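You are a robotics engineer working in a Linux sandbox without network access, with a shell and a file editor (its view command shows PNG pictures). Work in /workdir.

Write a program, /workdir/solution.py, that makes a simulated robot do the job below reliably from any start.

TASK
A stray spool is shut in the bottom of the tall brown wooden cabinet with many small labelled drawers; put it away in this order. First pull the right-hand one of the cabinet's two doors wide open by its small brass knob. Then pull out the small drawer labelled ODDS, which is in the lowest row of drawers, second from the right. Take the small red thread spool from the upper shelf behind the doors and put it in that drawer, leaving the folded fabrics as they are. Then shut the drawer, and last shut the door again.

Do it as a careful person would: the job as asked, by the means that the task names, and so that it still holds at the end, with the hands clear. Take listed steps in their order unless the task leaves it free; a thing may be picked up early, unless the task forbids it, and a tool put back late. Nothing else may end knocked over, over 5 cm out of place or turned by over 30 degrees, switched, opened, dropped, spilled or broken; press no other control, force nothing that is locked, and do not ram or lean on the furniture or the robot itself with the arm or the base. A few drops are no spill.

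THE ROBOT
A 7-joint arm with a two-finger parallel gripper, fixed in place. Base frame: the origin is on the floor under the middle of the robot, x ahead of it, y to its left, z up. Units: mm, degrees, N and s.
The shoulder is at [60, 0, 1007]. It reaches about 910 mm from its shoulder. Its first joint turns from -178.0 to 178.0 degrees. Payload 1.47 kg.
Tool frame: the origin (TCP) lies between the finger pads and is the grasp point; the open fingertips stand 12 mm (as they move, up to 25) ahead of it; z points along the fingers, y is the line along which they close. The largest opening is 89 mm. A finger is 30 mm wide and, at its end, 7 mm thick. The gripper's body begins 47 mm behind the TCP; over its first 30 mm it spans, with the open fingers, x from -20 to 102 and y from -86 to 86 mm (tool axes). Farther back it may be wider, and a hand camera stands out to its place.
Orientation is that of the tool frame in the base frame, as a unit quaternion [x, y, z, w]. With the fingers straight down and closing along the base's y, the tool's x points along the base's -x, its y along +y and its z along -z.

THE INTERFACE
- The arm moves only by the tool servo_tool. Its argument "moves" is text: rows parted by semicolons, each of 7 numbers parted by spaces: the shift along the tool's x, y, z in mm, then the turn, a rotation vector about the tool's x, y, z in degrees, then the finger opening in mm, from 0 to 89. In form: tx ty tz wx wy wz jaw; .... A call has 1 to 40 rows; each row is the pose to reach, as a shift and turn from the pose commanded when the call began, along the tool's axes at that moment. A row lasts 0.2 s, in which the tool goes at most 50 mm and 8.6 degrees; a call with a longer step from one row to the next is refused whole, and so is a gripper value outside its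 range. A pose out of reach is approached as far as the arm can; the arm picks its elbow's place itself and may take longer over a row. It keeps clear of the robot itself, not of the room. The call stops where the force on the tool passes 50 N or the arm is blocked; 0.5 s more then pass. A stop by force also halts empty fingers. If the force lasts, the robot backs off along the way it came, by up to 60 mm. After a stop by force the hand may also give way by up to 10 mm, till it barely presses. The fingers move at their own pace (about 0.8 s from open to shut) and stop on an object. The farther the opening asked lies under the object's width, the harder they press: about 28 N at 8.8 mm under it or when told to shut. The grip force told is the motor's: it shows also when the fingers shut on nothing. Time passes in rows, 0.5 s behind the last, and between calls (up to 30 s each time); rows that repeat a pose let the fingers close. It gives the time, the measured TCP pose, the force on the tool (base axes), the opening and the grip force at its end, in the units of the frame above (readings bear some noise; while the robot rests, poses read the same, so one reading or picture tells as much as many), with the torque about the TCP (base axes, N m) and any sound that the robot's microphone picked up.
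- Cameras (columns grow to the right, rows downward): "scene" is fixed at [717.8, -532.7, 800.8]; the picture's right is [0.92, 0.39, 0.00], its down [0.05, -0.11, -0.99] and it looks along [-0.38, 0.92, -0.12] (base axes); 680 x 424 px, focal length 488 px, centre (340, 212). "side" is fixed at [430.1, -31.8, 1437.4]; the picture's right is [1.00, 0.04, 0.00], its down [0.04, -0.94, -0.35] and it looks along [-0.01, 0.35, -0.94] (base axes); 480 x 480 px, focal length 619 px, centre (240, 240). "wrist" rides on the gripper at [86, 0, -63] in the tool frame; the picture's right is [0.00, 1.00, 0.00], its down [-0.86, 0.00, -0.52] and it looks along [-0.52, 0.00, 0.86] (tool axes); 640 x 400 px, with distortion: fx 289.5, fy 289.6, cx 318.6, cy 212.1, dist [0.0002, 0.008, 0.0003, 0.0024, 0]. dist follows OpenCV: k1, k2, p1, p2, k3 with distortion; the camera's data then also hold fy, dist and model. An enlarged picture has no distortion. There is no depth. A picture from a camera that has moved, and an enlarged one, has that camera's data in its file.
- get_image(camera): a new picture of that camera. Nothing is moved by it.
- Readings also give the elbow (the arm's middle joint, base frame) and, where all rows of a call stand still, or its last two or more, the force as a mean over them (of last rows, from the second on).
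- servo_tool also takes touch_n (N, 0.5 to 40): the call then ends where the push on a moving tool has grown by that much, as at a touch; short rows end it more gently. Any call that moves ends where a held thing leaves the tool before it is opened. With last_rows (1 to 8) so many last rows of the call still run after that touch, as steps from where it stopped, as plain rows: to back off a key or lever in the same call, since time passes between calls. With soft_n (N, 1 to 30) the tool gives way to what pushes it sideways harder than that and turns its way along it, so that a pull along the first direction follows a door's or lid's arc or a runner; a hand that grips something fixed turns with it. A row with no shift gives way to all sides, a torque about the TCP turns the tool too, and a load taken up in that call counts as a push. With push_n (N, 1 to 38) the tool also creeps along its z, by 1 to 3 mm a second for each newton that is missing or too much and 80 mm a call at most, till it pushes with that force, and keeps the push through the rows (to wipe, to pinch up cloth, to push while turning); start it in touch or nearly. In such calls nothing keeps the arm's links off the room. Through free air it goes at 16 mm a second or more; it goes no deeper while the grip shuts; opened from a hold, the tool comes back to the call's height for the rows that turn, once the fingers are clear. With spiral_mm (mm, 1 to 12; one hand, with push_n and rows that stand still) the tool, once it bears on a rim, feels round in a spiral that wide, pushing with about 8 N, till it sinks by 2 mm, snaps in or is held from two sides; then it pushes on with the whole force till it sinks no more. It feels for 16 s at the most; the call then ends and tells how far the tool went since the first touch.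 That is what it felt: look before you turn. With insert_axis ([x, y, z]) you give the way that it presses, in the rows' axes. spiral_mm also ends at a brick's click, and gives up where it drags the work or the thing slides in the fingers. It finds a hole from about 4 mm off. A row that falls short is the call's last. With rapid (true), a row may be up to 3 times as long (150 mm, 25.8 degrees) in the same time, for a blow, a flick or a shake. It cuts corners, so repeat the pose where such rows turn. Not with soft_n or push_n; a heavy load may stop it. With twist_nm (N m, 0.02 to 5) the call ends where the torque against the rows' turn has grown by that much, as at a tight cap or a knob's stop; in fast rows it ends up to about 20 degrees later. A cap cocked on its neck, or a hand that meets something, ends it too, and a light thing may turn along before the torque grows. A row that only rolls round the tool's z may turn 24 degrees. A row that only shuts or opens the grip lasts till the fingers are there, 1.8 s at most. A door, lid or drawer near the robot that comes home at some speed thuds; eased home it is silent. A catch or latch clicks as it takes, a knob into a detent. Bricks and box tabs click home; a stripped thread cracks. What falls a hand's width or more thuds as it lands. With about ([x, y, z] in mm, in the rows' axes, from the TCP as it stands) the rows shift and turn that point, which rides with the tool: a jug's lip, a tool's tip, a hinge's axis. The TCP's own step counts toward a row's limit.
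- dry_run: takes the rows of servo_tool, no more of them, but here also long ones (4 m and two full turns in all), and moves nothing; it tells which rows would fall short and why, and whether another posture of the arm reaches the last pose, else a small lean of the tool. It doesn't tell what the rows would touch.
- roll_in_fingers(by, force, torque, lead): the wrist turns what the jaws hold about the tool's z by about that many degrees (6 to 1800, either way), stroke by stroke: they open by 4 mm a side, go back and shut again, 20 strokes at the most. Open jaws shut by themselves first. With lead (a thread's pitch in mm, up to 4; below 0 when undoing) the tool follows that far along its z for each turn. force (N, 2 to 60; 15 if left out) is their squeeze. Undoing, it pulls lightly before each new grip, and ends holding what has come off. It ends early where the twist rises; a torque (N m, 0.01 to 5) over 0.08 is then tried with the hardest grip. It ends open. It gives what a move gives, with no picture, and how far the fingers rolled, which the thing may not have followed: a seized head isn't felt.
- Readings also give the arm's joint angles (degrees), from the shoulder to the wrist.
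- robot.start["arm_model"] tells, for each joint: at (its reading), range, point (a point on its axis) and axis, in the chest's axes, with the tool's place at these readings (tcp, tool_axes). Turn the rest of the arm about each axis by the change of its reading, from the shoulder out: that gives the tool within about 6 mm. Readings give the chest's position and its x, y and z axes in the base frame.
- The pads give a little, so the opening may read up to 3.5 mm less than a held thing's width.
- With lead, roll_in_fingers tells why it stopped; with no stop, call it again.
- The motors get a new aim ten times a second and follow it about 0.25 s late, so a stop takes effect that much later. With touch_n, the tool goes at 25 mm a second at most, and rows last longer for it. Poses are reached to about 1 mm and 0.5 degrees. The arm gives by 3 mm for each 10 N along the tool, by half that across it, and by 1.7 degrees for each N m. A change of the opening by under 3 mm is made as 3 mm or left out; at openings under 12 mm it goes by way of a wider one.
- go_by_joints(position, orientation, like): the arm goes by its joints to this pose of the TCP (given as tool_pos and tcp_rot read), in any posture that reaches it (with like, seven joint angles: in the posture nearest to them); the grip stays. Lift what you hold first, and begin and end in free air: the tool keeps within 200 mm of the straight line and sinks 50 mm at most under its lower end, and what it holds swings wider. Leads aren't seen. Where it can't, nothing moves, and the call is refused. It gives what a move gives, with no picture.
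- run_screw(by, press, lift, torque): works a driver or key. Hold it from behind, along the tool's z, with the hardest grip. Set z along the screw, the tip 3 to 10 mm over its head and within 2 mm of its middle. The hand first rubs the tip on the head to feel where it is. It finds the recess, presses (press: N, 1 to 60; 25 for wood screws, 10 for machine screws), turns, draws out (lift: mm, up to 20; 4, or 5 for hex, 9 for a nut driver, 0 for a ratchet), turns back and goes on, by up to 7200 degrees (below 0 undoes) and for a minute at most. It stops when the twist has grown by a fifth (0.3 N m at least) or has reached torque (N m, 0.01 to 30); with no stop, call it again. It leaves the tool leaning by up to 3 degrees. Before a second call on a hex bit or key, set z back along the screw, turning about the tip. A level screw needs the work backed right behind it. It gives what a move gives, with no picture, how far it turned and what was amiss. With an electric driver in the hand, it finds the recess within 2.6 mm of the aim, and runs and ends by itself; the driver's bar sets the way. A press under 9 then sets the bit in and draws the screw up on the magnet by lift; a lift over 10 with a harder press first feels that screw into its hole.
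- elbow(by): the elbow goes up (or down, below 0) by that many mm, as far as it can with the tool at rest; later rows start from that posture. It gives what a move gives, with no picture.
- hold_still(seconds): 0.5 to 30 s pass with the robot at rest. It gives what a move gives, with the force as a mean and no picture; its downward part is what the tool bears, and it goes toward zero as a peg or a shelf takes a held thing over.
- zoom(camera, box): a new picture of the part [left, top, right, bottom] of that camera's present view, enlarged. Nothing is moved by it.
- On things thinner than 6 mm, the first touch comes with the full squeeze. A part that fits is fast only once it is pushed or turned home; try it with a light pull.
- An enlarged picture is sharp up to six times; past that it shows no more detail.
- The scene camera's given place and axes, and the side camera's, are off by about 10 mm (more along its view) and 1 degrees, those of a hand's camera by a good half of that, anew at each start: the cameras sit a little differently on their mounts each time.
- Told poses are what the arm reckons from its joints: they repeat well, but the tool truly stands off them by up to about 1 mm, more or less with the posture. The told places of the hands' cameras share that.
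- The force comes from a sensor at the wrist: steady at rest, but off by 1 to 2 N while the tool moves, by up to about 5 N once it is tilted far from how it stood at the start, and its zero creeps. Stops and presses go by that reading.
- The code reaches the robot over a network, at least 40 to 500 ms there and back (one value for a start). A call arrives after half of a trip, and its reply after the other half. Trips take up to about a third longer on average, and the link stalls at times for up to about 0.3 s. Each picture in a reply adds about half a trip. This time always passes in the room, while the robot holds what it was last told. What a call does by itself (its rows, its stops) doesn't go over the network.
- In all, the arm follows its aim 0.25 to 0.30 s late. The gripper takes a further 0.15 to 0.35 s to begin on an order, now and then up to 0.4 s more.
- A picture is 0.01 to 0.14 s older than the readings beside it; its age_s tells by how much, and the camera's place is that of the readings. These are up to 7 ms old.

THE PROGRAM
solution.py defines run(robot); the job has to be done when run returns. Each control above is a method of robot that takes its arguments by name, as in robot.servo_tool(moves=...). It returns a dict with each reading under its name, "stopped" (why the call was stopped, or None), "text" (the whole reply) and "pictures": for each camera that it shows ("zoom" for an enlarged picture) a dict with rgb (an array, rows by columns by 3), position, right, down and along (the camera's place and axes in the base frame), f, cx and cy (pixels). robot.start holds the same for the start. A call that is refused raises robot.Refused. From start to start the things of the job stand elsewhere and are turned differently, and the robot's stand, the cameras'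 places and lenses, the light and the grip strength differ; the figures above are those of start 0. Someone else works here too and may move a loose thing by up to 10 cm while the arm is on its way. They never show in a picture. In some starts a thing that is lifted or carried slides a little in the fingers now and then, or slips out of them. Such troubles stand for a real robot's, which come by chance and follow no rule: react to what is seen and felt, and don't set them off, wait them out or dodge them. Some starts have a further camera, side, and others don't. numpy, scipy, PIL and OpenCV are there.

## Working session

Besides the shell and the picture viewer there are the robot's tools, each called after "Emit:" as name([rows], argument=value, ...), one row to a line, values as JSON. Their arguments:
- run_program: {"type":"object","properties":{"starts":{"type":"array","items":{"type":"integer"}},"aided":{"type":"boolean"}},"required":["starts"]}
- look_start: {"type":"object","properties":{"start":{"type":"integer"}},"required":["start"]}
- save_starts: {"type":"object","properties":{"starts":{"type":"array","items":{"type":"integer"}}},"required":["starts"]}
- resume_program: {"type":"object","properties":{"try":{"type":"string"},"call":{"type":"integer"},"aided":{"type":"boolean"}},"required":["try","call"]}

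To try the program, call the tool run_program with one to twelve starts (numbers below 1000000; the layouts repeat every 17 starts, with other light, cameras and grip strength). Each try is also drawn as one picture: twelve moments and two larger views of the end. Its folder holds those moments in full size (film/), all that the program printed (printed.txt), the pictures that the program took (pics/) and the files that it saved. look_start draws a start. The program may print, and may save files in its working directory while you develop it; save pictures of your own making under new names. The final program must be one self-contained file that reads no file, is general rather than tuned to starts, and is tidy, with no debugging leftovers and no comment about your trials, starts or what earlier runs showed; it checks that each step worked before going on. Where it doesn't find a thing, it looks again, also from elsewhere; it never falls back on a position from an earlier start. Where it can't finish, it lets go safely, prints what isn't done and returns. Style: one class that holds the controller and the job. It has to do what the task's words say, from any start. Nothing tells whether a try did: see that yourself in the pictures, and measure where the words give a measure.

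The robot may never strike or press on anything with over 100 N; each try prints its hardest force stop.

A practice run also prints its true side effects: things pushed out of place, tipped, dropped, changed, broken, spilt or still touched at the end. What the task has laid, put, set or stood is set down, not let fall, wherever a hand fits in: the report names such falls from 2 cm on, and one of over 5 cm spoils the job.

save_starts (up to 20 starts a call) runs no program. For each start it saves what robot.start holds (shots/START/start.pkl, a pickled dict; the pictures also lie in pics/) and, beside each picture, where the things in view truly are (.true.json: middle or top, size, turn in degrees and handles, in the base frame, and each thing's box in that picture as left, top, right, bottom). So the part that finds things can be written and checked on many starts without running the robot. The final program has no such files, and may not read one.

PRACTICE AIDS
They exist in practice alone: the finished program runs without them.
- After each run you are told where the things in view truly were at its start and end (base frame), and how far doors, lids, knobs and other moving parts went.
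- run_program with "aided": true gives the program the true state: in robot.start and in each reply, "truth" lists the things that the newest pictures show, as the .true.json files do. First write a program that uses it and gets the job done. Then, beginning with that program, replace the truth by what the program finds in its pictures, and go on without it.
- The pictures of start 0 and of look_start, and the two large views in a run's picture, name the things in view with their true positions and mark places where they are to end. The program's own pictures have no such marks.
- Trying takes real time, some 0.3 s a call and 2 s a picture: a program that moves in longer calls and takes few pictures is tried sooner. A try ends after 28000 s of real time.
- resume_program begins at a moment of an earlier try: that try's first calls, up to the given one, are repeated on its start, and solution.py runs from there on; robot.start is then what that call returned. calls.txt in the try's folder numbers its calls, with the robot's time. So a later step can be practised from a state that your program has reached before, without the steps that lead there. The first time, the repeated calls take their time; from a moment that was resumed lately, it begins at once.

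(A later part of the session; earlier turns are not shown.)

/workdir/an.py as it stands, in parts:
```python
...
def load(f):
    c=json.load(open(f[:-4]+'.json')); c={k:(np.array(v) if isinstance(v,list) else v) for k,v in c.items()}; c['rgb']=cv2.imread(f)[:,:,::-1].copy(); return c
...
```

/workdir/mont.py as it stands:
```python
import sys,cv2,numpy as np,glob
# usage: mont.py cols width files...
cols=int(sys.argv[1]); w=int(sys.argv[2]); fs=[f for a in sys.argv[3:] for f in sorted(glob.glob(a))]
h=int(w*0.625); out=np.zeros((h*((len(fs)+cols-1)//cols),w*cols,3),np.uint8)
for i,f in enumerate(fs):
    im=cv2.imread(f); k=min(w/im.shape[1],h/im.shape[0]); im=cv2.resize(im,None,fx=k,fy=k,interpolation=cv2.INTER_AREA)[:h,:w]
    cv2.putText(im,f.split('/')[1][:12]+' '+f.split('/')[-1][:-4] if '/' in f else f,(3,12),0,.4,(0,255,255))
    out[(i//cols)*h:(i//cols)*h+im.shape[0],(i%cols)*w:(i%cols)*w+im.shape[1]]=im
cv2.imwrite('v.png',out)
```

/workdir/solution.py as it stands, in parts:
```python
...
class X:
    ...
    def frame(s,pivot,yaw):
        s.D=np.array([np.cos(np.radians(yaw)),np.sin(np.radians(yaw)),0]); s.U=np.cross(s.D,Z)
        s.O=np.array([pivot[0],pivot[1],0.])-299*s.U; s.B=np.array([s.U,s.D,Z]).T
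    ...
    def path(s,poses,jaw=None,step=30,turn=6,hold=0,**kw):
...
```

View /workdir/v.png

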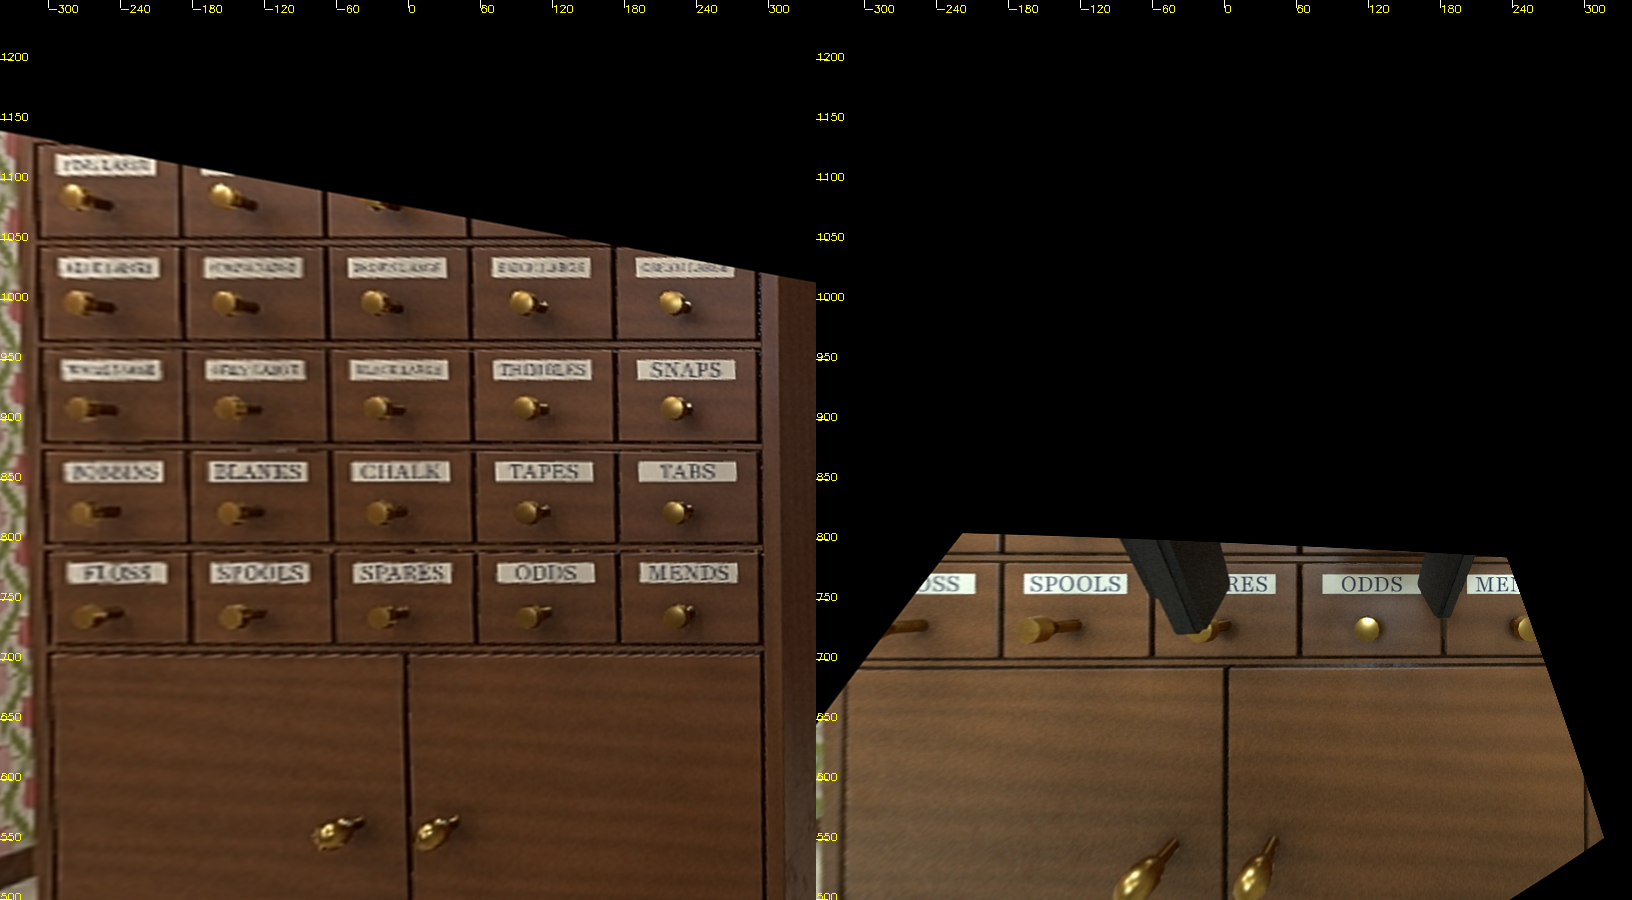

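```bash
cd /workdir; cat > dev/head.py <<'E'
"""Put the red spool from the cabinet's cupboard into the drawer ODDS.

Cabinet frame: u runs to the right along the front, d into the cabinet, z up;
the origin is on the floor under the middle of the front. Poses are 4 x 4
matrices in the base frame. Units are mm, degrees and N.
"""
from itertools import product

import cv2
import numpy as np
from scipy.optimize import least_squares
from scipy.spatial.transform import Rotation

# The cabinet's build, in its own frame.
HINGE = np.array([299.0, 0.0, 0.0])
DOOR_KNOB = np.array([40.0, -24.0, 550.0])
DRAWER_KNOB = np.array([120.0, -20.0, 727.3])
COLUMNS = 120.0 * np.arange(-2, 3)
ROWS = 761.0 + 85.1 * np.arange(6)
LABEL_HALF = np.array([40.5, 8.5])
SHELF_TOP = 380.0
DRAWER_FLOOR = 705.0
DOOR_WIDE = 96.0
DRAWER_OUT = 138.0

# Obstacles as boxes (low corner, high corner).
CARCASS = [((-320, 0, 692), (320, 400, 1800)), ((-320, 0, 0), (0, 400, 692)),
           ((299, 0, 0), (320, 400, 692)), ((0, 18, 0), (299, 400, SHELF_TOP)),
           ((0, 105, 0), (299, 400, 418)), ((-52, -36, 538), (-28, 0, 562)),
           ((108, -24, 801), (132, 0, 1800))]
CARCASS += [((u - 12, -24, 716), (u + 12, 0, 1800)) for u in (-240, -120, 0, 240)]
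DOOR = [((0, 0, 65), (299, 18, 692)), ((28, -36, 538), (52, 0, 562))]
DRAWER = [((61, 0, 699), (179, 14, 779)), ((61, 0, 699), (179, 160, DRAWER_FLOOR)),
          ((61, 0, 699), (70, 160, 772)), ((170, 0, 699), (179, 160, 772)),
          ((108, -24, 716), (132, 0, 739))]
STAND = [((-210, -130, 675), (165, 260, 742)), ((-85, -85, 0), (85, 85, 680)),
         ((12, -48, 740), (108, 48, 1000)), ((-170, 175, 740), (-90, 255, 1700))]

# The arm as balls (link, x, y, z from the shoulder with all joints at zero, radius).
ARM = [(1, 0, 0, 0, 62), (2, 0, 0, 110, 55), (2, 0, 0, 190, 52),
       (3, 52, 0, 293, 56), (3, 52, 35, 293, 52), (3, 20, 20, 235, 52),
       (4, 52, -60, 293, 54), (4, 10, -60, 350, 54), (4, -20, -45, 378, 52),
       (4, -25, 0, 393, 50), (4, -25, 0, 453, 46),
       (5, -25, -10, 513, 44), (5, -25, -45, 570, 44), (5, -25, -60, 635, 46),
       (6, -25, 14, 635, 48), (6, -63, 0, 635, 48), (6, -101, 0, 632, 48),
       (6, -101, 0, 683, 43), (6, -101, 0, 723, 43)]
# The gripper's body and camera as balls (x, y, z in the tool frame, radius).
HAND = [(0, 20, -115, 40), (0, -20, -115, 40), (0, 28, -74, 29), (0, -28, -74, 29), (0, 0, -74, 29),
        (-42, 0, -115, 22), (86, 0, -63, 23), (62, 0, -76, 14), (42, 0, -88, 14)]


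class Unfinished(Exception):
    """A step could not be done."""


def pose_of(position, axes):
    pose = np.eye(4)
    pose[:3, :3], pose[:3, 3] = axes, position
    return pose


def turn_z(degrees):
    return Rotation.from_euler("z", degrees, degrees=True).as_matrix()


def shifted(pose, x=0.0, y=0.0, z=0.0):
    """The pose moved along its own axes."""
    return pose @ pose_of((x, y, z), np.eye(3))


def carry(pose, points):
    """Points given in the pose's frame, in the frame that the pose is given in."""
    return np.asarray(points, float) @ pose[:3, :3].T + pose[:3, 3]


def box_gap(points, boxes):
    """Signed distance from each point to the nearest of the boxes."""
    gap = np.full(points.shape[:-1], np.inf)
    for low, high in boxes:
        x, y, z = (np.abs(points[..., i] - (low[i] + high[i]) / 2) - (high[i] - low[i]) / 2 for i in range(3))
        deepest = np.maximum(np.maximum(x, y), z)
        outside = np.sqrt(np.maximum(x, 0) ** 2 + np.maximum(y, 0) ** 2 + np.maximum(z, 0) ** 2)
        gap = np.minimum(gap, outside + np.minimum(deepest, 0))
    return gap


def fingertip(opening):
    """How far the fingertips stand ahead of the TCP; they swing on 55 mm links."""
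    return np.sqrt(55.0 ** 2 - (opening / 2 - 9) ** 2) - 30.0

E
cat > dev/motion.py <<'E'

class SpoolJob:
    """The arm's controller and the job that it does."""

    def __init__(self, robot):
        self.robot = robot
        self.reading = robot.start
        self.aim = self.tool()
        self.jaw = float(robot.start["gripper_width"])
        self.random = np.random.default_rng(0)
        self.read_arm_model(robot.start)
        self.cabinet = np.eye(4)
        self.mount = np.zeros(6)
        self.door = 0.0
        self.drawer = 0.0
        self.holding = False

    # ------------------------------------------------------------ kinematics

    def read_arm_model(self, start):
        model = start["arm_model"]
        chest = pose_of(start["chest position"], np.array(start["chest axes"]).T)
        self.limits = np.array(model["range"], float)
        self.zero = np.array(model["at"], float)
        self.pivots = carry(chest, model["point"])
        self.axes = np.array(model["axis"]) @ chest[:3, :3].T
        self.axes /= np.linalg.norm(self.axes, axis=1, keepdims=True)
        self.twists = np.zeros((7, 4, 4))
        for twist, pivot, axis in zip(self.twists, self.pivots, self.axes):
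            twist[:3, :3] = np.cross(np.eye(3), axis)
            twist[:3, 3] = np.cross(pivot, axis)
        self.flange = chest @ pose_of(model["tcp"], Rotation.from_matrix(np.array(model["tool_axes"]).T).as_matrix())
        upright = self.links(np.zeros((1, 7)))[0]
        self.arm_balls = np.array([carry(np.linalg.inv(upright[link - 1]), self.pivots[0] + (x, y, z))
                                   for link, x, y, z, _ in ARM])

    def links(self, postures):
        """For each posture, how each of the seven links has moved from the model's posture."""
        angles = np.radians(postures - self.zero)[:, :, None, None]
        moves = np.eye(4) + np.sin(angles) * self.twists + (1 - np.cos(angles)) * (self.twists @ self.twists)
        for i in range(1, 7):
            moves[:, i] = moves[:, i - 1] @ moves[:, i]
        return moves

    def tool_at(self, postures):
        return self.links(np.atleast_2d(postures))[:, 6] @ self.flange

    def track(self, postures, goals, rounds):
        """Bring postures to tool poses by least joint motion, as the servo does; also gives the misses."""
        for _ in range(rounds + 1):
            links = self.links(postures)
            tool = links[:, 6] @ self.flange
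            turn = Rotation.from_matrix(goals[:, :3, :3] @ tool[:, :3, :3].transpose(0, 2, 1)).as_rotvec()
            error = np.hstack([(goals[:, :3, 3] - tool[:, :3, 3]) / 300, turn])
            axes = np.einsum("njab,jb->nja", links[..., :3, :3], self.axes)
            pivots = np.einsum("njab,jb->nja", links[..., :3, :3], self.pivots) + links[..., :3, 3]
            rates = np.concatenate([np.cross(axes, tool[:, None, :3, 3] - pivots) / 300, axes], axis=2)
            gram = rates.transpose(0, 2, 1) @ rates + 4e-4 * np.eye(6)
            step = np.degrees(rates @ np.linalg.solve(gram, error[..., None]))[..., 0]
            postures = postures + step / np.maximum(1, np.abs(step).max(axis=1, keepdims=True) / 20)
        return postures, 300 * np.linalg.norm(error, axis=1)

    def clearance(self, postures, jaw, door=None, drawer=None, fingers=True):
        """The least gap between the arm and the cabinet, the stand or itself, for each posture."""
        door = np.radians(np.reshape(self.door if door is None else door, (-1, 1)))
        drawer = np.reshape(self.drawer if drawer is None else drawer, (-1, 1))
        half, tip = jaw / 2, fingertip(jaw)
        hand = HAND + [(0, side * (half + 25), tip - 66, 17) for side in (-1, 1)]
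        hand += [(0, side * (half + 6), tip - 45, 16) for side in (-1, 1)]
        if fingers:
            hand += [(x, side * (half + 4), tip - back, 8) for x in (-8, 8) for side in (-1, 1) for back in (6, 22)]
            hand += [(0, 0, 17, 27)] * self.holding
        hand = np.array(hand, float)
        link = np.array([ball[0] for ball in ARM] + [7] * len(hand))
        radii = np.r_[[ball[4] for ball in ARM], hand[:, 3]]
        rest = np.vstack([self.arm_balls, carry(self.flange, hand[:, :3])])
        links = self.links(postures)
        centres = np.concatenate([rest[link == i + 1] @ links[:, i, :3, :3].transpose(0, 2, 1) + links[:, None, i, :3, 3]
                                  for i in range(7)], axis=1)
        local = carry(np.linalg.inv(self.cabinet), centres)
        u, d, z = local[..., 0], local[..., 1], local[..., 2]
        on_door = np.stack([HINGE[0] + (u - HINGE[0]) * np.cos(door) + d * np.sin(door),
                            d * np.cos(door) - (u - HINGE[0]) * np.sin(door), z], axis=-1)
        gaps = np.minimum(box_gap(local, CARCASS), box_gap(on_door, DOOR))
        gaps = np.minimum(gaps, box_gap(np.stack([u, d + drawer, z], axis=-1), DRAWER))
        outer = link > 2
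        gaps[:, outer] = np.minimum(gaps[:, outer], box_gap(centres[:, outer], STAND))
        near, far = np.nonzero((link[None] - link[:, None] >= 3) & (link[None] >= 5) & (radii[None] > 20))
        between = np.linalg.norm(centres[:, near] - centres[:, far], axis=2) - radii[near] - radii[far]
        return np.minimum((gaps - radii).min(axis=1), between.min(axis=1))

    def joint_room(self, postures):
        """Degrees left to the nearest joint limit."""
        return np.minimum(postures - self.limits[:, 0], self.limits[:, 1] - postures).min(axis=-1)

    # -------------------------------------------------------------- planning

    def place(self, point, heading, pitch, roll):
        """A tool pose at a point of the cabinet frame.

        Heading 0 points into the cabinet, pitch tips the fingers down, and
        roll 0 has the camera above them.
        """
        level = np.array([[0.0, 1.0, 0.0], [0.0, 0.0, 1.0], [1.0, 0.0, 0.0]])
        tilt = Rotation.from_euler("x", -pitch, degrees=True).as_matrix()
        return self.cabinet @ pose_of(point, turn_z(heading) @ tilt @ level @ turn_z(roll))

    def rate_paths(self, postures, paths, jaw, doors=None, drawers=None):
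        """Follow tool paths from given postures in thought; gives each one's least gap and its merit."""
        gap, room, bend, miss = (np.full(len(postures), 1e3) for _ in range(4))
        for k in range(paths.shape[1]):
            postures, off = self.track(postures, paths[:, k], 3)
            door, drawer = (None if state is None else state[k] for state in (doors, drawers))
            gap = np.minimum(gap, self.clearance(postures, jaw, door, drawer, fingers=False))
            room = np.minimum(room, self.joint_room(postures))
            bend = np.minimum(bend, postures[:, 3] - ELBOW_STRAIGHT)
            miss = np.minimum(miss, -off)
        merit = np.minimum(gap, 30) + np.minimum(room, 20) + 0.5 * np.minimum(bend, 30)
        merit -= 3 * np.maximum(12 - gap, 0) + 3 * np.maximum(8 - room, 0)
        return gap, np.where((gap > 2) & (room > 3) & (bend > 2) & (miss > -1.5), merit, -np.inf)

    def rank_ways(self, paths, jaw, doors=None, drawers=None, costs=None):
        """Pairs (index of a tool path, posture to begin it in), the best first."""
        paths = np.array(paths)
        here = self.posture()
        index = np.arange(max(600, 10 * len(paths))) % len(paths)
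        bearing = np.degrees(np.arctan2(*(paths[index, 0, :2, 3] - self.pivots[0, :2]).T[::-1]))
        seeds = self.random.uniform((-50, 10, -70, 50, -170, -60, -170), (50, 90, 70, 150, 170, 90, 170), (len(index), 7))
        seeds[:, 0] += bearing
        seeds[:len(paths)] = here
        postures, miss = self.track(seeds, paths[index, 0], 30)
        middle = self.limits.mean(axis=1)
        postures = (postures - middle + 180) % 360 + middle - 180
        keep = (miss < 1) & (self.joint_room(postures) > 3) & (postures[:, 1] > -45) & (np.abs(postures[:, 2]) < 110)
        index, postures = index[keep], postures[keep]
        if not len(index):
            return []
        merit = self.rate_paths(postures, paths[index], jaw, doors, drawers)[1]
        merit -= 0.02 * np.abs(postures - here).sum(axis=1) + (0 if costs is None else np.array(costs)[index])
        merit -= 2 * np.maximum(15 - self.clearance(postures, jaw), 0)
        return [(index[i], postures[i]) for i in np.argsort(-merit) if np.isfinite(merit[i])]

    def route(self, goal, jaw):
        """Postures that lead clear of everything to the goal by straight joint moves, or None."""
        start = self.posture()
        ends = self.clearance(np.array([start, goal]), jaw)

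        def along(vias, count):
            knots = np.concatenate([np.tile(start, (len(vias), 1, 1)), vias, np.tile(goal, (len(vias), 1, 1))], axis=1)
            share = np.linspace(0, 1, count)[:, None]
            postures = (knots[:, :-1, None] * (1 - share) + knots[:, 1:, None] * share).reshape(len(vias), -1, 7)
            gaps = self.clearance(postures.reshape(-1, 7), jaw).reshape(len(vias), -1)
            wanted = np.minimum(ends[0] + 0.4 * np.abs(postures - start).max(axis=2),
                                ends[1] + 0.4 * np.abs(postures - goal).max(axis=2))
            lack = np.maximum(np.minimum(wanted, ROUTE_GAP) - gaps, 0)
            return knots, lack, (gaps - np.minimum(wanted - 3, ROUTE_GAP / 2)).min(axis=1)

        knots, lack, _ = along(np.zeros((1, 0, 7)), 60)
        if lack.max() < 3:
            return knots[0, 1:]
        for count in (1, 2, 3, 2, 3):
            mean = np.linspace(start, goal, count + 2)[1:-1]
            spread = np.tile([25.0, 20, 25, 20, 25, 25, 25], (count, 1))
            best = mean
            for _ in range(10):
                vias = mean + spread * self.random.normal(size=(100, count, 7))
                vias[0] = best
                vias = np.clip(vias, self.limits[:, 0] + 8, self.limits[:, 1] - 8)
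                knots, lack, _ = along(vias, 24 // (count + 1) + 3)
                length = np.linalg.norm(np.diff(knots, axis=1) * (1, 1, 1, 1, 0.5, 0.5, 0.3), axis=2).sum(axis=1)
                elite = vias[np.argsort(lack.max(axis=1) + 2 * lack.mean(axis=1) + 0.08 * length)[:12]]
                best, mean, spread = elite[0], elite.mean(axis=0), 0.35 * spread + 0.7 * elite.std(axis=0)
            knots, _, spare = along(best[None], 50)
            if spare[0] > 0:
                return knots[0, 1:]
        return None

    # ---------------------------------------------------------------- moving

    def tool(self):
        return pose_of(self.reading["tool_pos"], Rotation.from_quat(self.reading["tcp_rot"]).as_matrix())

    def posture(self):
        return np.array(self.reading["joint angles"], float)

    def force(self):
        return np.array(self.reading["ft_force"], float)

    def hop(self, goal):
        """One straight joint move, halved until the tool's way is nearly straight as well."""
        start = self.posture()
        way = self.tool_at(np.linspace(start, goal, 9))
        bow = np.linalg.norm(way[:, :3, 3] - np.linspace(way[0, :3, 3], way[-1, :3, 3], 9), axis=1).max()
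        if bow > 100 or way[:, 2, 3].min() < min(way[0, 2, 3], way[-1, 2, 3]) - 30:
            return self.hop((start + goal) / 2) and self.hop(goal)
        try:
            self.reading = self.robot.go_by_joints(
                position=way[-1, :3, 3].tolist(), like=goal.tolist(),
                orientation=Rotation.from_matrix(way[-1, :3, :3]).as_quat().tolist())
        except self.robot.Refused:
            return False
        self.aim = self.tool()
        return not self.reading["stopped"]

    def begin(self, paths, jaw, doors=None, drawers=None, costs=None):
        """Go to the start of the tool path that the arm can follow best; gives that path's index."""
        ways = self.rank_ways(paths, jaw, doors, drawers, costs)
        for index, posture in ways[:2] + ways[4:40:8]:
            if not self.holding and self.jaw > jaw:
                self.set_jaw(jaw)
            held = self.holding
            knots = self.route(posture, self.jaw if held else jaw)
            if knots is not None and all(self.hop(knot) for knot in knots):
                if not held:
                    self.set_jaw(jaw)
                return index
        return None

    def glide(self, poses, step=30.0, jaw=None, **options):
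        """Servo through the poses on straight lines and come to rest; False if the arm was stopped."""
        self.jaw = self.jaw if jaw is None else jaw
        stops, last = [], self.aim
        for pose in poses:
            turn = Rotation.from_matrix(last[:3, :3].T @ pose[:3, :3]).as_rotvec()
            shift = pose[:3, 3] - last[:3, 3]
            count = max(1, int(np.ceil(max(np.linalg.norm(shift) / step, np.degrees(np.linalg.norm(turn)) / 5))))
            stops += [pose_of(last[:3, 3] + share * shift, last[:3, :3] @ Rotation.from_rotvec(share * turn).as_matrix())
                      for share in np.arange(1, count + 1) / count]
            last = pose
        stops.append(last)
        for first in range(0, len(stops), 40):
            part = stops[first:first + 40]
            rows = [(*move[:3, 3], *Rotation.from_matrix(move[:3, :3]).as_rotvec(degrees=True), self.jaw)
                    for move in np.linalg.inv(self.aim) @ np.array(part)]
            self.reading = self.robot.servo_tool(
                moves="; ".join(" ".join(f"{value:.3f}" for value in row) for row in rows), **options)
            if self.reading["stopped"]:
                self.aim = self.tool()
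                return False
            self.aim = part[-1]
        return True

    def set_jaw(self, opening):
        if abs(opening - self.jaw) > 1:
            self.glide([self.aim], jaw=opening)

E
sed -i 's/^DRAWER_OUT = 138.0/DRAWER_OUT = 138.0\n\nELBOW_STRAIGHT = 22.9\nROUTE_GAP = 35.0/' dev/head.py
cat > dev/e3.py <<'E'
    def on_knob(self, centre, heading, pitch, roll):
        return shifted(self.place(centre, heading, pitch, roll), z=9 - fingertip(24))
    def door_grip(self, angle, pitch, roll):
        return self.on_knob(HINGE + turn_z(angle) @ (DOOR_KNOB - HINGE), angle, pitch, roll)
    def drawer_grip(self, out, pitch, roll):
        return self.on_knob(DRAWER_KNOB - (0, out + 2, 0), 0, pitch, roll)
    def show(s,tag=''):
        l=s.reading; np.set_printoptions(precision=1,suppress=True,linewidth=200)
        print(tag,'t',l['time_s'],'pos',carry(np.linalg.inv(s.cabinet),l['tool_pos']),'F',s.force()@s.cabinet[:3,:3],'w',l['gripper_width'],'q',l['joint angles'],'gap %.0f'%s.clearance(s.posture()[None],l['gripper_width'],fingers=False)[0],l['stopped'] or '')
    def pic(s,cam='wrist'): s.robot.get_image(camera=cam)
    def view(s,point,heading,pitch,rolls=(0,180)):
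        i=s.begin([[s.place(point,heading,pitch,r)] for r in rolls],50); s.show('view %s'%i); s.pic()
    def true_frame(s,things):
        t=[t for t in things if t['name']=='button cabinet right door'][0]
        h=np.array(t['handles'][0])-t['pivot']; yaw=np.degrees(np.arctan2(h[1],h[0]))-np.degrees(np.arctan2(-24,-259)); yaw=round(yaw/45)*45
        s.cabinet=pose_of([t['pivot'][0],t['pivot'][1],0]-turn_z(yaw)@HINGE,turn_z(yaw))
    def survey(s):
        s.view((60,-170,860),0,45); s.view((-20,-150,760),-30,55); s.view((160,-150,700),30,50)
        G=[(p,180) for p in (45,50,55,60,65)]+[(p,0) for p in (15,25)]
        A=np.r_[0,np.linspace(0,DOOR_WIDE,13),DOOR_WIDE]
        P=[[shifted(s.door_grip(a,*g),z=-50*(k in (0,len(A)-1))) for k,a in enumerate(A)] for g in G]
        i=s.begin(P,50,doors=A); s.show(f'door {G[i]}'); s.pic()
        s.glide([P[i][1]],15); s.set_jaw(0); s.show()
        s.glide([s.door_grip(a,*G[i]) for a in np.arange(3,DOOR_WIDE+1,3)]); s.door=DOOR_WIDE; s.show()
        s.set_jaw(50); s.glide([P[i][-1]])
        G=[(p,180) for p in (35,45,50,55,60,65)]+[(p,0) for p in (15,25)]
        A=np.r_[0,np.linspace(0,DRAWER_OUT,5),DRAWER_OUT]
        P=[[shifted(s.drawer_grip(a,*g),z=-50*(k in (0,len(A)-1))) for k,a in enumerate(A)] for g in G]
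        i=s.begin(P,50,drawers=A); s.show(f'drawer {G[i]}'); s.pic()
        s.glide([P[i][1]],15); s.set_jaw(0); s.show()
        s.glide([P[i][2]],10); s.show()
        s.glide([P[i][-2]],15); s.drawer=DRAWER_OUT; s.show()
        s.set_jaw(50); s.glide([P[i][-1]]); s.pic()
        s.view((120,-70,850),0,80,(180,))
        s.view((120,-100,510),0,45,(180,)); s.pic('scene')
        s.show()
def run(robot):
    s=SpoolJob(robot); t=robot.start['truth']; s.true_frame(t['things'] if isinstance(t,dict) else t); s.survey()
E
cat dev/head.py dev/motion.py dev/e3.py > solution.py
cat > dev/fake.py <<'E'
"""Kinematic stand-in for the robot, for offline checks of the planner."""
import pickle,json,time,numpy as np
from scipy.spatial.transform import Rotation
class Fake:
    class Refused(Exception): pass
    def __init__(f,n,M):
        f.M=M; f.start=pickle.load(open(f'/workdir/shots/{n}/start.pkl','rb'))
        f.start['truth']=[t for c in f.start['pictures'] for t in json.load(open(f'/workdir/shots/{n}/pics/000_{c}.true.json'))['things']]
        f.k=M.SpoolJob(f); f.q=np.array(f.start['joint angles'],float); f.w=89; f.t=0; f.hops=0
    def rd(f):
        T=f.k.tool_at(f.q)[0]
        return {'time_s':round(f.t,1),'tool_pos':T[:3,3],'tcp_rot':Rotation.from_matrix(T[:3,:3]).as_quat(),'ft_force':[0,0,0],'gripper_width':f.w,'joint angles':[round(float(v),1) for v in f.q],'stopped':None,'text':''}
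    def go_by_joints(f,position,orientation,like):
        f.t+=1+np.abs(f.q-like).max()/50; f.hops+=1; f.q=np.array(like); return f.rd()
    def servo_tool(f,moves,**k):
        T=f.k.tool_at(f.q)[0]
        for r in moves.split(';'):
            v=np.array(r.split(),float); f.w=max(v[6],24); f.t+=.2
            f.q=f.k.track(f.q[None],(T@f.M.pose_of(v[:3],Rotation.from_rotvec(v[3:6],degrees=True).as_matrix()))[None],3)[0][0]
        f.t+=.7; return f.rd()
    def get_image(f,camera): return f.rd()
E
cat > t.py <<'E'
import sys,time; sys.path.insert(0,'dev')
import solution as M
from fake import Fake
for n in map(int,sys.argv[1:]):
    t=time.time(); f=Fake(n,M); print('==',n); M.run(f); print('cpu',time.time()-t,'hops',f.hops)
E
OMP_NUM_THREADS=1 python3 t.py 0 9 2 | cut -c1-170
```

```text
== 0
view 0 t 5.0 pos [  60. -170.  860.] F [0. 0. 0.] w 50.0 q [39.4, 0.1, 0.2, 141.1, 147.2, 7.2, -151.3] gap 115 
view 0 t 7.3 pos [ -20. -150.  760.] F [0. 0. 0.] w 50.0 q [103.4, 39.0, -43.1, 121.8, 154.9, -7.7, -98.6] gap 54 
view 0 t 10.6 pos [ 160. -150.  700.] F [0. 0. 0.] w 50.0 q [58.0, 44.2, -43.4, 126.3, 106.9, 57.5, -140.9] gap 82 
door (65, 180) t 17.2 pos [ 40.  -51.9 609.7] F [0. 0. 0.] w 50.0 q [66.4, 59.4, -21.2, 101.6, 109.9, 12.9, 86.6] gap 25 
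 t 20.0 pos [ 40.  -30.7 564.4] F [0. 0. 0.] w 24 q [64.6, 69.1, -20.4, 91.5, 109.2, 12.9, 89.2] gap 5 
 t 27.3 pos [ 356.6 -254.4  564.4] F [0. 0. 0.] w 24 q [28.0, 82.3, -47.6, 77.2, 69.2, 76.6, 0.1] gap 5 
drawer (35, 180) t 33.4 pos [120.  -76.  765.1] F [0. 0. 0.] w 50.0 q [37.0, 28.1, -7.6, 126.6, 152.8, 32.2, 17.9] gap 61 
 t 36.2 pos [120.  -35.  736.4] F [0. 0. 0.] w 24 q [37.7, 37.3, -7.1, 116.5, 154.2, 31.2, 18.5] gap 14 
 t 37.9 pos [120.  -69.5 736.4] F [0. 0. 0.] w 24 q [37.2, 33.4, -7.8, 124.1, 154.6, 34.9, 16.5] gap 47 
 t 40.2 pos [ 120.  -173.   736.4] F [0. 0. 0.] w 24 q [34.5, 23.3, -10.6, 144.5, 152.8, 45.2, 11.5] gap 13 
view 0 t 47.5 pos [120. -70. 850.] F [0. 0. 0.] w 50.0 q [51.2, 21.9, -21.0, 113.1, 16.4, 37.5, 154.9] gap 2 
view 0 t 52.8 pos [ 120. -100.  510.] F [0. 0. 0.] w 50.0 q [8.5, 86.2, 14.6, 105.9, -16.8, -49.4, 155.0] gap 57 
 t 52.8 pos [ 120. -100.  510.] F [0. 0. 0.] w 50.0 q [8.5, 86.2, 14.6, 105.9, -16.8, -49.4, 155.0] gap 57 
cpu 3.756277561187744 hops 13
== 9
view 1 t 3.9 pos [  60. -170.  860.] F [0. 0. 0.] w 50.0 q [37.2, 9.0, 0.7, 133.8, -92.2, 25.9, -58.8] gap 147 
view 1 t 5.7 pos [ -20. -150.  760.] F [0. 0. 0.] w 50.0 q [46.4, 37.8, 2.3, 104.1, -55.2, 45.1, -59.1] gap 110 
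view 0 t 8.5 pos [ 160. -150.  700.] F [0. 0. 0.] w 50.0 q [15.0, 42.2, 2.7, 143.4, -9.8, -45.2, -4.3] gap 82 
door (55, 180) t 12.8 pos [ 40.  -61.8 604. ] F [0. 0. 0.] w 50.0 q [16.4, 84.4, 44.5, 76.8, 64.9, -53.2, 112.7] gap 53 
 t 15.6 pos [ 40.  -33.1 563. ] F [0. 0. 0.] w 24 q [22.0, 93.3, 42.2, 57.1, 70.3, -47.0, 102.7] gap 4 
 t 22.9 pos [ 359.  -254.1  563. ] F [0. 0. 0.] w 24 q [-69.2, 70.5, 36.5, 127.3, -38.1, 22.0, 77.8] gap 4 
drawer (15, 0) t 29.8 pos [120.  -85.7 744.4] F [0. 0. 0.] w 50.0 q [-5.8, 49.4, 38.3, 131.6, -154.0, 81.1, 151.4] gap 70 
 t 32.6 pos [120.  -37.4 731.4] F [0. 0. 0.] w 24 q [-5.4, 54.0, 35.6, 121.9, -157.1, 75.6, 149.4] gap 17 
 t 34.3 pos [120.  -71.9 731.4] F [0. 0. 0.] w 24 q [-5.2, 52.3, 36.7, 128.1, -155.8, 80.3, 151.0] gap 51 
 t 36.6 pos [ 120.  -175.4  731.4] F [0. 0. 0.] w 24 q [-2.5, 50.3, 41.0, 143.7, -149.6, 94.9, 156.2] gap 17 
view 0 t 46.4 pos [120. -70. 850.] F [0. 0. 0.] w 50.0 q [-36.1, 79.3, 93.9, 103.0, -88.0, 87.5, -112.5] gap 2 
view 0 t 53.6 pos [ 120. -100.  510.] F [0. 0. 0.] w 50.0 q [71.8, 94.9, -37.5, 105.3, 12.5, -32.3, -112.1] gap 49 
 t 53.6 pos [ 120. -100.  510.] F [0. 0. 0.] w 50.0 q [71.8, 94.9, -37.5, 105.3, 12.5, -32.3, -112.1] gap 49 
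cpu 3.5794925689697266 hops 13
== 2
view 1 t 4.4 pos [  60. -170.  860.] F [0. 0. 0.] w 50.0 q [-95.1, -7.6, 30.0, 151.4, 116.3, 19.0, 50.4] gap 120 
view 0 t 6.8 pos [ -20. -150.  760.] F [0. 0. 0.] w 50.0 q [-64.7, 26.3, 29.0, 152.5, 51.5, -40.7, -19.2] gap 73 
view 1 t 9.1 pos [ 160. -150.  700.] F [0. 0. 0.] w 50.0 q [-113.8, 38.5, 29.1, 125.3, 66.1, 23.3, 40.7] gap 108 
door (65, 180) t 11.2 pos [ 40.  -51.9 609.7] F [0. 0. 0.] w 50.0 q [-93.5, 67.1, 44.9, 112.5, 60.1, -30.7, 82.6] gap 26 
 t 14.0 pos [ 40.  -30.7 564.4] F [0. 0. 0.] w 24 q [-88.2, 74.5, 41.1, 102.5, 58.7, -28.7, 82.0] gap 6 
 t 21.3 pos [ 356.6 -254.4  564.4] F [0. 0. 0.] w 24 q [-110.8, 75.3, 11.1, 66.0, -1.3, 62.2, 24.1] gap 6 
drawer (35, 180) t 28.5 pos [120.  -76.  765.1] F [0. 0. 0.] w 50.0 q [-84.2, 26.5, 10.2, 129.5, 137.5, 32.6, 15.5] gap 60 
 t 31.3 pos [120.  -35.  736.4] F [0. 0. 0.] w 24 q [-81.1, 35.5, 9.7, 120.1, 140.7, 31.1, 13.3] gap 14 
 t 33.0 pos [120.  -69.5 736.4] F [0. 0. 0.] w 24 q [-83.3, 32.0, 9.1, 126.8, 139.9, 34.6, 12.1] gap 47 
 t 35.3 pos [ 120.  -173.   736.4] F [0. 0. 0.] w 24 q [-90.4, 23.0, 5.8, 144.4, 133.6, 44.2, 9.3] gap 13 
view 0 t 42.4 pos [120. -70. 850.] F [0. 0. 0.] w 50.0 q [-72.8, 17.2, 4.0, 118.3, 4.9, 35.5, 152.2] gap 3 
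view 0 t 47.7 pos [ 120. -100.  510.] F [0. 0. 0.] w 50.0 q [-98.7, 85.8, 13.9, 107.5, -31.8, -45.4, 153.0] gap 57 
 t 47.7 pos [ 120. -100.  510.] F [0. 0. 0.] w 50.0 q [-98.7, 85.8, 13.9, 107.5, -31.8, -45.4, 153.0] gap 57 
cpu 3.088477373123169 hops 11
```

```bash
cd /workdir; python3 - <<'E'
s=open('dev/motion.py').read()
s=s.replace("""        hand += [(0, side * (half + 6), tip - 45, 16) for side in (-1, 1)]
        if fingers:
""","""        if fingers:
            hand += [(0, side * (half + 6), tip - 45, 16) for side in (-1, 1)]
""")
open('dev/motion.py','w').write(s)
s=open('dev/e3.py').read()
s=s.replace("(120,-70,850),0,80","(120,-100,850),0,80").replace("l['stopped'] or '')","l['stopped'] or '',file=open('log.txt','a'))")
s=s.replace("        s.show()\ndef run","        s.show(); t=s.robot.get_image(camera='wrist')['truth']\n        for t in (t['things'] if isinstance(t,dict) else t):\n            if 'drawer' not in t['name'] and 'door' not in t['name']: print(carry(np.linalg.inv(s.cabinet),t['centre']),t,file=open('log.txt','a'))\ndef run")
open('dev/e3.py','w').write(s)
E
cat dev/head.py dev/motion.py dev/e3.py > solution.py
```

```text
(no output)
```

Emit:
run_program(starts=[9,2,3], aided=true)

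```text
start 9: the program ran to its end; ended at 55 s after 34 calls; force stops 0; side effects: none; picture: runs/006_start9/film.png
truly, at the start (base frame, mm): button cabinet right door middle [674.0, 200.0, 381.0], turned to 0.0 degrees (shut 0.0, open 100.0); odds drawer middle [744.0, 230.0, 728.0], slid to 0.0 (shut 0.0, open 144.0)
truly, at the end (base frame, mm): button cabinet right door middle [517.0, 44.0, 381.0], turned to 95.8 degrees (shut 0.0, open 100.0); odds drawer middle [606.0, 230.0, 728.0], slid to 138.1 (shut 0.0, open 144.0); small plastic thread spool middle [706.0, 220.0, 402.0], turned -90.0 degrees; inside of the odds drawer top [631.0, 230.0, 709.0], turned -90.0 degrees; carded fat quarter middle [797.0, 210.0, 405.0], turned -90.0 degrees; carded fat quarter middle [797.0, 210.0, 388.0], turned -90.0 degrees; carded fat quarter middle [797.0, 380.0, 405.0], turned -90.0 degrees; carded fat quarter middle [797.0, 380.0, 388.0], turned -90.0 degrees; mends drawer middle [744.0, 110.0, 728.0], slid to 0.0 (shut 0.0, open 144.0); spares drawer middle [744.0, 350.0, 728.0], slid to 0.0 (shut 0.0, open 144.0); button cabinet left door middle [674.0, 500.0, 381.0], turned to 0.0 degrees (shut 0.0, open 100.0); tapes drawer middle [744.0, 230.0, 813.0], slid to 0.0 (shut 0.0, open 144.0); spools drawer middle [744.0, 470.0, 728.0], slid to 0.0 (shut 0.0, open 144.0); tabs drawer middle [744.0, 110.0, 813.0], slid to 0.0 (shut 0.0, open 144.0); chalk drawer middle [744.0, 350.0, 813.0], slid to 0.0 (shut 0.0, open 144.0); blanks drawer middle [744.0, 470.0, 813.0], slid to 0.0 (shut 0.0, open 144.0)
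truly, parts that move: button cabinet right door turns from 0 (shut) to 100 (open) degrees: 0 at the start, 0 to 95.8 on the way, 95.8 at the end; odds drawer slides from 0 (shut) to 144 (open) mm: 0 at the start, 0 to 138.1 on the way, 138.1 at the end; thimbles drawer slides from 0 (shut) to 144 (open) mm: 0 at the start, 0 to 0 on the way, 0 at the end; black large button drawer slides from 0 (shut) to 144 (open) mm: 0 at the start, 0 to 0 on the way, 0 at the end; tapes drawer slides from 0 (shut) to 144 (open) mm: 0 at the start, 0 to 0 on the way, 0 at the end; chalk drawer slides from 0 (shut) to 144 (open) mm: 0 at the start, 0 to 0 on the way, 0 at the end; beige large button drawer slides from 0 (shut) to 144 (open) mm: 0 at the start, 0 to 0 on the way, 0 at the end; brown large button drawer slides from 0 (shut) to 144 (open) mm: 0 at the start, 0 to 0 on the way, 0 at the end

start 2: the program ran to its end; ended at 74 s after 35 calls; force stops 0; side effects: none; picture: runs/006_start2/film.png
truly, at the start (base frame, mm): button cabinet right door middle [300.0, -583.0, 381.0], turned to 0.0 degrees (shut 0.0, open 100.0); odds drawer middle [371.0, -611.0, 728.0], slid to 0.0 (shut 0.0, open 144.0); snaps drawer middle [286.0, -696.0, 898.0], slid to 0.0 (shut 0.0, open 144.0); tabs drawer middle [286.0, -696.0, 813.0], slid to 0.0 (shut 0.0, open 144.0); cream large button drawer middle [286.0, -696.0, 983.0], slid to 0.0 (shut 0.0, open 144.0); thimbles drawer middle [371.0, -611.0, 898.0], slid to 0.0 (shut 0.0, open 144.0); tapes drawer middle [371.0, -611.0, 813.0], slid to 0.0 (shut 0.0, open 144.0); mends drawer middle [286.0, -696.0, 728.0], slid to 0.0 (shut 0.0, open 144.0); beige large button drawer middle [371.0, -611.0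, 983.0], slid to 0.0 (shut 0.0, open 144.0); teal large button drawer middle [286.0, -696.0, 1068.0], slid to 0.0 (shut 0.0, open 144.0); green large button drawer middle [371.0, -611.0, 1068.0], slid to 0.0 (shut 0.0, open 144.0)
truly, at the end (base frame, mm): button cabinet right door middle [79.0, -582.0, 381.0], turned to 95.5 degrees (shut 0.0, open 100.0); odds drawer middle [273.0, -513.0, 728.0], slid to 138.0 (shut 0.0, open 144.0); small plastic thread spool middle [354.0, -583.0, 402.0], turned 167.0 degrees; inside of the odds drawer top [291.0, -531.0, 709.0], turned -135.0 degrees; carded fat quarter middle [417.0, -686.0, 405.0], turned -135.0 degrees; carded fat quarter middle [417.0, -686.0, 388.0], turned -135.0 degrees; mends drawer middle [286.0, -696.0, 728.0], slid to 0.0 (shut 0.0, open 144.0); spares drawer middle [456.0, -526.0, 728.0], slid to 0.0 (shut 0.0, open 144.0); button cabinet left door middle [512.0, -370.0, 381.0], turned to 0.0 degrees (shut 0.0, open 100.0); carded fat quarter middle [538.0, -566.0, 405.0], turned -135.0 degrees; carded fat quarter middle [538.0, -566.0, 388.0], turned -135.0 degrees; tapes drawer middle [371.0, -611.0, 813.0], slid to 0.0 (shut 0.0, open 144.0); spools drawer middle [540.0, -441.0, 728.0], slid to 0.0 (shut 0.0, open 144.0); tabs drawer middle [286.0, -696.0, 813.0], slid to 0.0 (shut 0.0, open 144.0); chalk drawer middle [456.0, -526.0, 813.0], slid to 0.0 (shut 0.0, open 144.0); blanks drawer middle [540.0, -441.0, 813.0], slid to 0.0 (shut 0.0, open 144.0)
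truly, parts that move: button cabinet right door turns from 0 (shut) to 100 (open) degrees: 0 at the start, 0 to 95.5 on the way, 95.5 at the end; odds drawer slides from 0 (shut) to 144 (open) mm: 0 at the start, 0 to 138 on the way, 138 at the end; snaps drawer slides from 0 (shut) to 144 (open) mm: 0 at the start, 0 to 0 on the way, 0 at the end; tabs drawer slides from 0 (shut) to 144 (open) mm: 0 at the start, 0 to 0 on the way, 0 at the end; cream large button drawer slides from 0 (shut) to 144 (open) mm: 0 at the start, 0 to 0 on the way, 0 at the end; thimbles drawer slides from 0 (shut) to 144 (open) mm: 0 at the start, 0 to 0 on the way, 0 at the end; tapes drawer slides from 0 (shut) to 144 (open) mm: 0 at the start, 0 to 0 on the way, 0 at the end; mends drawer slides from 0 (shut) to 144 (open) mm: 0 at the start, 0 to 0 on the way, 0 at the end

start 3: the program ran to its end; ended at 66 s after 36 calls; force stops 0; side effects: none; picture: runs/006_start3/film.png
truly, at the start (base frame, mm): button cabinet right door middle [618.0, 265.0, 381.0], turned to 0.0 degrees (shut 0.0, open 100.0); odds drawer middle [646.0, 336.0, 728.0], slid to 0.0 (shut 0.0, open 144.0); thimbles drawer middle [646.0, 336.0, 898.0], slid to 0.0 (shut 0.0, open 144.0); tapes drawer middle [646.0, 336.0, 813.0], slid to 0.0 (shut 0.0, open 144.0); black large button drawer middle [561.0, 420.0, 898.0], slid to 0.0 (shut 0.0, open 144.0); chalk drawer middle [561.0, 420.0, 813.0], slid to 0.0 (shut 0.0, open 144.0); beige large button drawer middle [646.0, 336.0, 983.0], slid to 0.0 (shut 0.0, open 144.0); brown large button drawer middle [561.0, 420.0, 983.0], slid to 0.0 (shut 0.0, open 144.0); snaps drawer middle [731.0, 251.0, 898.0], slid to 0.0 (shut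 0.0, open 144.0); spares drawer middle [561.0, 420.0, 728.0], slid to 0.0 (shut 0.0, open 144.0); tabs drawer middle [731.0, 251.0, 813.0], slid to 0.0 (shut 0.0, open 144.0); cream large button drawer middle [731.0, 251.0, 983.0], slid to 0.0 (shut 0.0, open 144.0); green large button drawer middle [646.0, 336.0, 1068.0], slid to 0.0 (shut 0.0, open 144.0); grey large button drawer middle [477.0, 505.0, 898.0], slid to 0.0 (shut 0.0, open 144.0); yellow large button drawer middle [561.0, 420.0, 1068.0], slid to 0.0 (shut 0.0, open 144.0); blanks drawer middle [477.0, 505.0, 813.0], slid to 0.0 (shut 0.0, open 144.0)
truly, at the end (base frame, mm): button cabinet right door middle [618.0, 43.0, 381.0], turned to 96.1 degrees (shut 0.0, open 100.0); odds drawer middle [549.0, 238.0, 728.0], slid to 137.7 (shut 0.0, open 144.0); small plastic thread spool middle [614.0, 316.0, 402.0], turned -134.0 degrees; inside of the odds drawer top [567.0, 256.0, 709.0], turned -45.0 degrees; carded fat quarter middle [711.0, 372.0, 405.0], turned -45.0 degrees; carded fat quarter middle [711.0, 372.0, 388.0], turned -45.0 degrees; mends drawer middle [731.0, 251.0, 728.0], slid to 0.0 (shut 0.0, open 144.0); spares drawer middle [561.0, 420.0, 728.0], slid to 0.0 (shut 0.0, open 144.0); carded fat quarter middle [591.0, 492.0, 405.0], turned -45.0 degrees; carded fat quarter middle [591.0, 492.0, 388.0], turned -45.0 degrees; button cabinet left door middle [406.0, 477.0, 381.0], turned to 0.0 degrees (shut 0.0, open 100.0); tapes drawer middle [646.0, 336.0, 813.0], slid to 0.0 (shut 0.0, open 144.0); spools drawer middle [477.0, 505.0, 728.0], slid to 0.0 (shut 0.0, open 144.0); tabs drawer middle [731.0, 251.0, 813.0], slid to 0.0 (shut 0.0, open 144.0); chalk drawer middle [561.0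, 420.0, 813.0], slid to 0.0 (shut 0.0, open 144.0); blanks drawer middle [477.0, 505.0, 813.0], slid to 0.0 (shut 0.0, open 144.0)
truly, parts that move: button cabinet right door turns from 0 (shut) to 100 (open) degrees: 0 at the start, 0 to 96.1 on the way, 96.1 at the end; odds drawer slides from 0 (shut) to 144 (open) mm: 0 at the start, 0 to 137.7 on the way, 137.7 at the end; thimbles drawer slides from 0 (shut) to 144 (open) mm: 0 at the start, 0 to 0 on the way, 0 at the end; tapes drawer slides from 0 (shut) to 144 (open) mm: 0 at the start, 0 to 0 on the way, 0 at the end; black large button drawer slides from 0 (shut) to 144 (open) mm: 0 at the start, 0 to 0 on the way, 0 at the end; chalk drawer slides from 0 (shut) to 144 (open) mm: 0 at the start, 0 to 0 on the way, 0 at the end; beige large button drawer slides from 0 (shut) to 144 (open) mm: 0 at the start, 0 to 0 on the way, 0 at the end; brown large button drawer slides from 0 (shut) to 144 (open) mm: 0 at the start, 0 to 0 on the way, 0 at the end
```

```bash
cd /workdir; cut -c1-200 runs/006_start9/log.txt; for s in 2 3; do grep -v carded runs/006_start$s/log.txt | tail -5| cut -c1-200; done; python3 mont.py 4 450 $(ls runs/006_start9/pics/*.png | grep -v /000_ | tail -4) $(ls runs/006_start2/pics/*.png | grep -v /000_| tail -4) $(ls runs/006_start3/pics/*.png | grep -v /000_| tail -4)
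```

```text
view 1 t 4.4 pos [  60.4 -169.9  859.9] F [ 0.2  0.  -0.3] w 50.0 q [37.1, 9.0, 0.9, 133.8, -92.2, 26.0, -58.8] gap 160 
view 1 t 6.4 pos [ -20.2 -149.9  759.8] F [ 0.2  0.1 -0.1] w 50.0 q [45.6, 37.9, 3.2, 104.0, -55.9, 45.4, -58.7] gap 109 
view 0 t 9.2 pos [ 159.8 -150.3  700.1] F [-0.5 -0.2 -0.2] w 50.0 q [14.2, 42.3, 3.6, 143.5, -9.3, -45.2, -5.2] gap 83 
door (55, 180) t 14.2 pos [ 39.9 -62.  603.3] F [-0.   0.2 -0.3] w 50.0 q [17.1, 84.1, 43.5, 76.5, 65.7, -52.6, 113.0] gap 53 
 t 17.6 pos [ 40.1 -33.2 563.7] F [ 1.8  0.5 -0.3] w 23.4 q [22.3, 92.8, 41.2, 57.2, 71.3, -46.4, 102.6] gap 30 
 t 24.9 pos [ 358.9 -253.4  563.9] F [-1.4  2.2  2.7] w 23.4 q [-69.2, 70.5, 36.8, 127.0, -37.3, 22.7, 76.6] gap 30 
drawer (45, 180) t 33.7 pos [119.9 -67.4 773.8] F [-0.   0.1 -0.5] w 50.4 q [-11.8, 36.3, 39.1, 120.7, -120.8, 35.9, -55.6] gap 66 
 t 37.4 pos [119.5 -34.7 738.4] F [-2.4  0.2 -0.2] w 19.9 q [-9.7, 45.4, 36.2, 112.4, -123.9, 35.9, -56.8] gap 35 
 t 39.0 pos [119.6 -69.  738.4] F [-3.1  0.7 -0.4] w 19.9 q [-9.9, 41.6, 37.2, 119.0, -125.8, 37.8, -51.6] gap 65 
 t 41.3 pos [ 119.5 -172.8  738.2] F [-2.1  0.9 -0.3] w 19.9 q [-10.2, 31.8, 42.5, 137.1, -127.0, 44.2, -39.1] gap 36 
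view 0 t 48.4 pos [119.9 -99.4 850. ] F [-0.2  0.1 -0.1] w 50.4 q [-18.4, 27.2, 47.5, 114.0, -35.9, 42.9, -130.1] gap 32 
view 0 t 54.3 pos [119.4 -98.9 510.2] F [-0.4  0.1 -0.3] w 50.4 q [65.3, 91.2, -29.6, 103.6, 22.1, -34.3, -129.8] gap 46 
 t 54.3 pos [119.4 -98.9 510.2] F [-0.4  0.1 -0.3] w 50.4 q [65.3, 91.2, -29.6, 103.6, 22.1, -34.3, -129.8] gap 46 
[130.  40. 402.] {'name': 'small plastic thread spool', 'centre': [706.0, 220.0, 402.0], 'size': [31.0, 29.0, 44.0], 'yaw': -90.0, 'tilt': 0, 'foot_top_z': [380.0, 424.0]}
[140. 131. 405.] {'name': 'carded fat quarter', 'centre': [797.0, 210.0, 405.0], 'size': [140.0, 114.0, 16.0], 'yaw': -90.0, 'tilt': 0, 'foot_top_z': [396.0, 413.0]}
[140. 131. 388.] {'name': 'carded fat quarter', 'centre': [797.0, 210.0, 388.0], 'size': [140.0, 114.0, 16.0], 'yaw': -90.0, 'tilt': 0, 'foot_top_z': [380.0, 396.0]}
[-30. 131. 405.] {'name': 'carded fat quarter', 'centre': [797.0, 380.0, 405.0], 'size': [140.0, 114.0, 16.0], 'yaw': -90.0, 'tilt': 0, 'foot_top_z': [396.0, 413.0]}
[-30. 131. 388.] {'name': 'carded fat quarter', 'centre': [797.0, 380.0, 388.0], 'size': [140.0, 114.0, 16.0], 'yaw': -90.0, 'tilt': 0, 'foot_top_z': [380.0, 396.0]}
 t 49.6 pos [ 120.5 -170.6  738.6] F [ 3.8 -0.   0.3] w 20.0 q [-91.3, 21.2, 12.1, 140.1, 131.2, 28.0, 16.0] gap 35 
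view 0 t 59.3 pos [119.7 -99.5 850.5] F [-0.4 -0.5  0.3] w 50.4 q [-78.3, 12.9, 8.2, 124.5, 4.8, 33.8, 150.6] gap 32 
view 0 t 71.4 pos [121.  -99.8 510.4] F [-0.  -0.4  0.1] w 50.4 q [-101.4, 86.4, 16.8, 108.2, -30.3, -44.2, 148.4] gap 57 
 t 71.4 pos [121.  -99.8 510.4] F [-0.  -0.4  0.1] w 50.4 q [-101.4, 86.4, 16.8, 108.2, -30.3, -44.2, 148.4] gap 57 
[112.3  46.7 402. ] {'name': 'small plastic thread spool', 'centre': [354.0, -583.0, 402.0], 'size': [31.0, 29.0, 44.0], 'yaw': 167.0, 'tilt': 0, 'foot_top_z': [380.0, 424.0]}
 t 46.5 pos [ 120.2 -172.8  736.2] F [ 3.5  0.8 -0.3] w 19.9 q [7.8, 21.2, 2.4, 148.2, 140.4, 46.4, 7.4] gap 37 
view 0 t 55.0 pos [ 120.1 -100.1  849.4] F [ 0.2  0.1 -0.2] w 50.4 q [23.6, 10.8, -0.1, 127.4, 7.2, 32.9, 152.5] gap 32 
view 0 t 65.2 pos [120.2 -99.9 510. ] F [-0.4  0.2 -0.2] w 50.4 q [-2.0, 85.2, 12.3, 110.4, -26.5, -50.1, 154.1] gap 56 
 t 65.2 pos [120.2 -99.9 510. ] F [-0.4  0.2 -0.2] w 50.4 q [-2.0, 85.2, 12.3, 110.4, -26.5, -50.1, 154.1] gap 56 
[110.9  41.  402. ] {'name': 'small plastic thread spool', 'centre': [614.0, 316.0, 402.0], 'size': [31.0, 29.0, 44.0], 'yaw': -134.0, 'tilt': 0, 'foot_top_z': [380.0, 424.0]}
```

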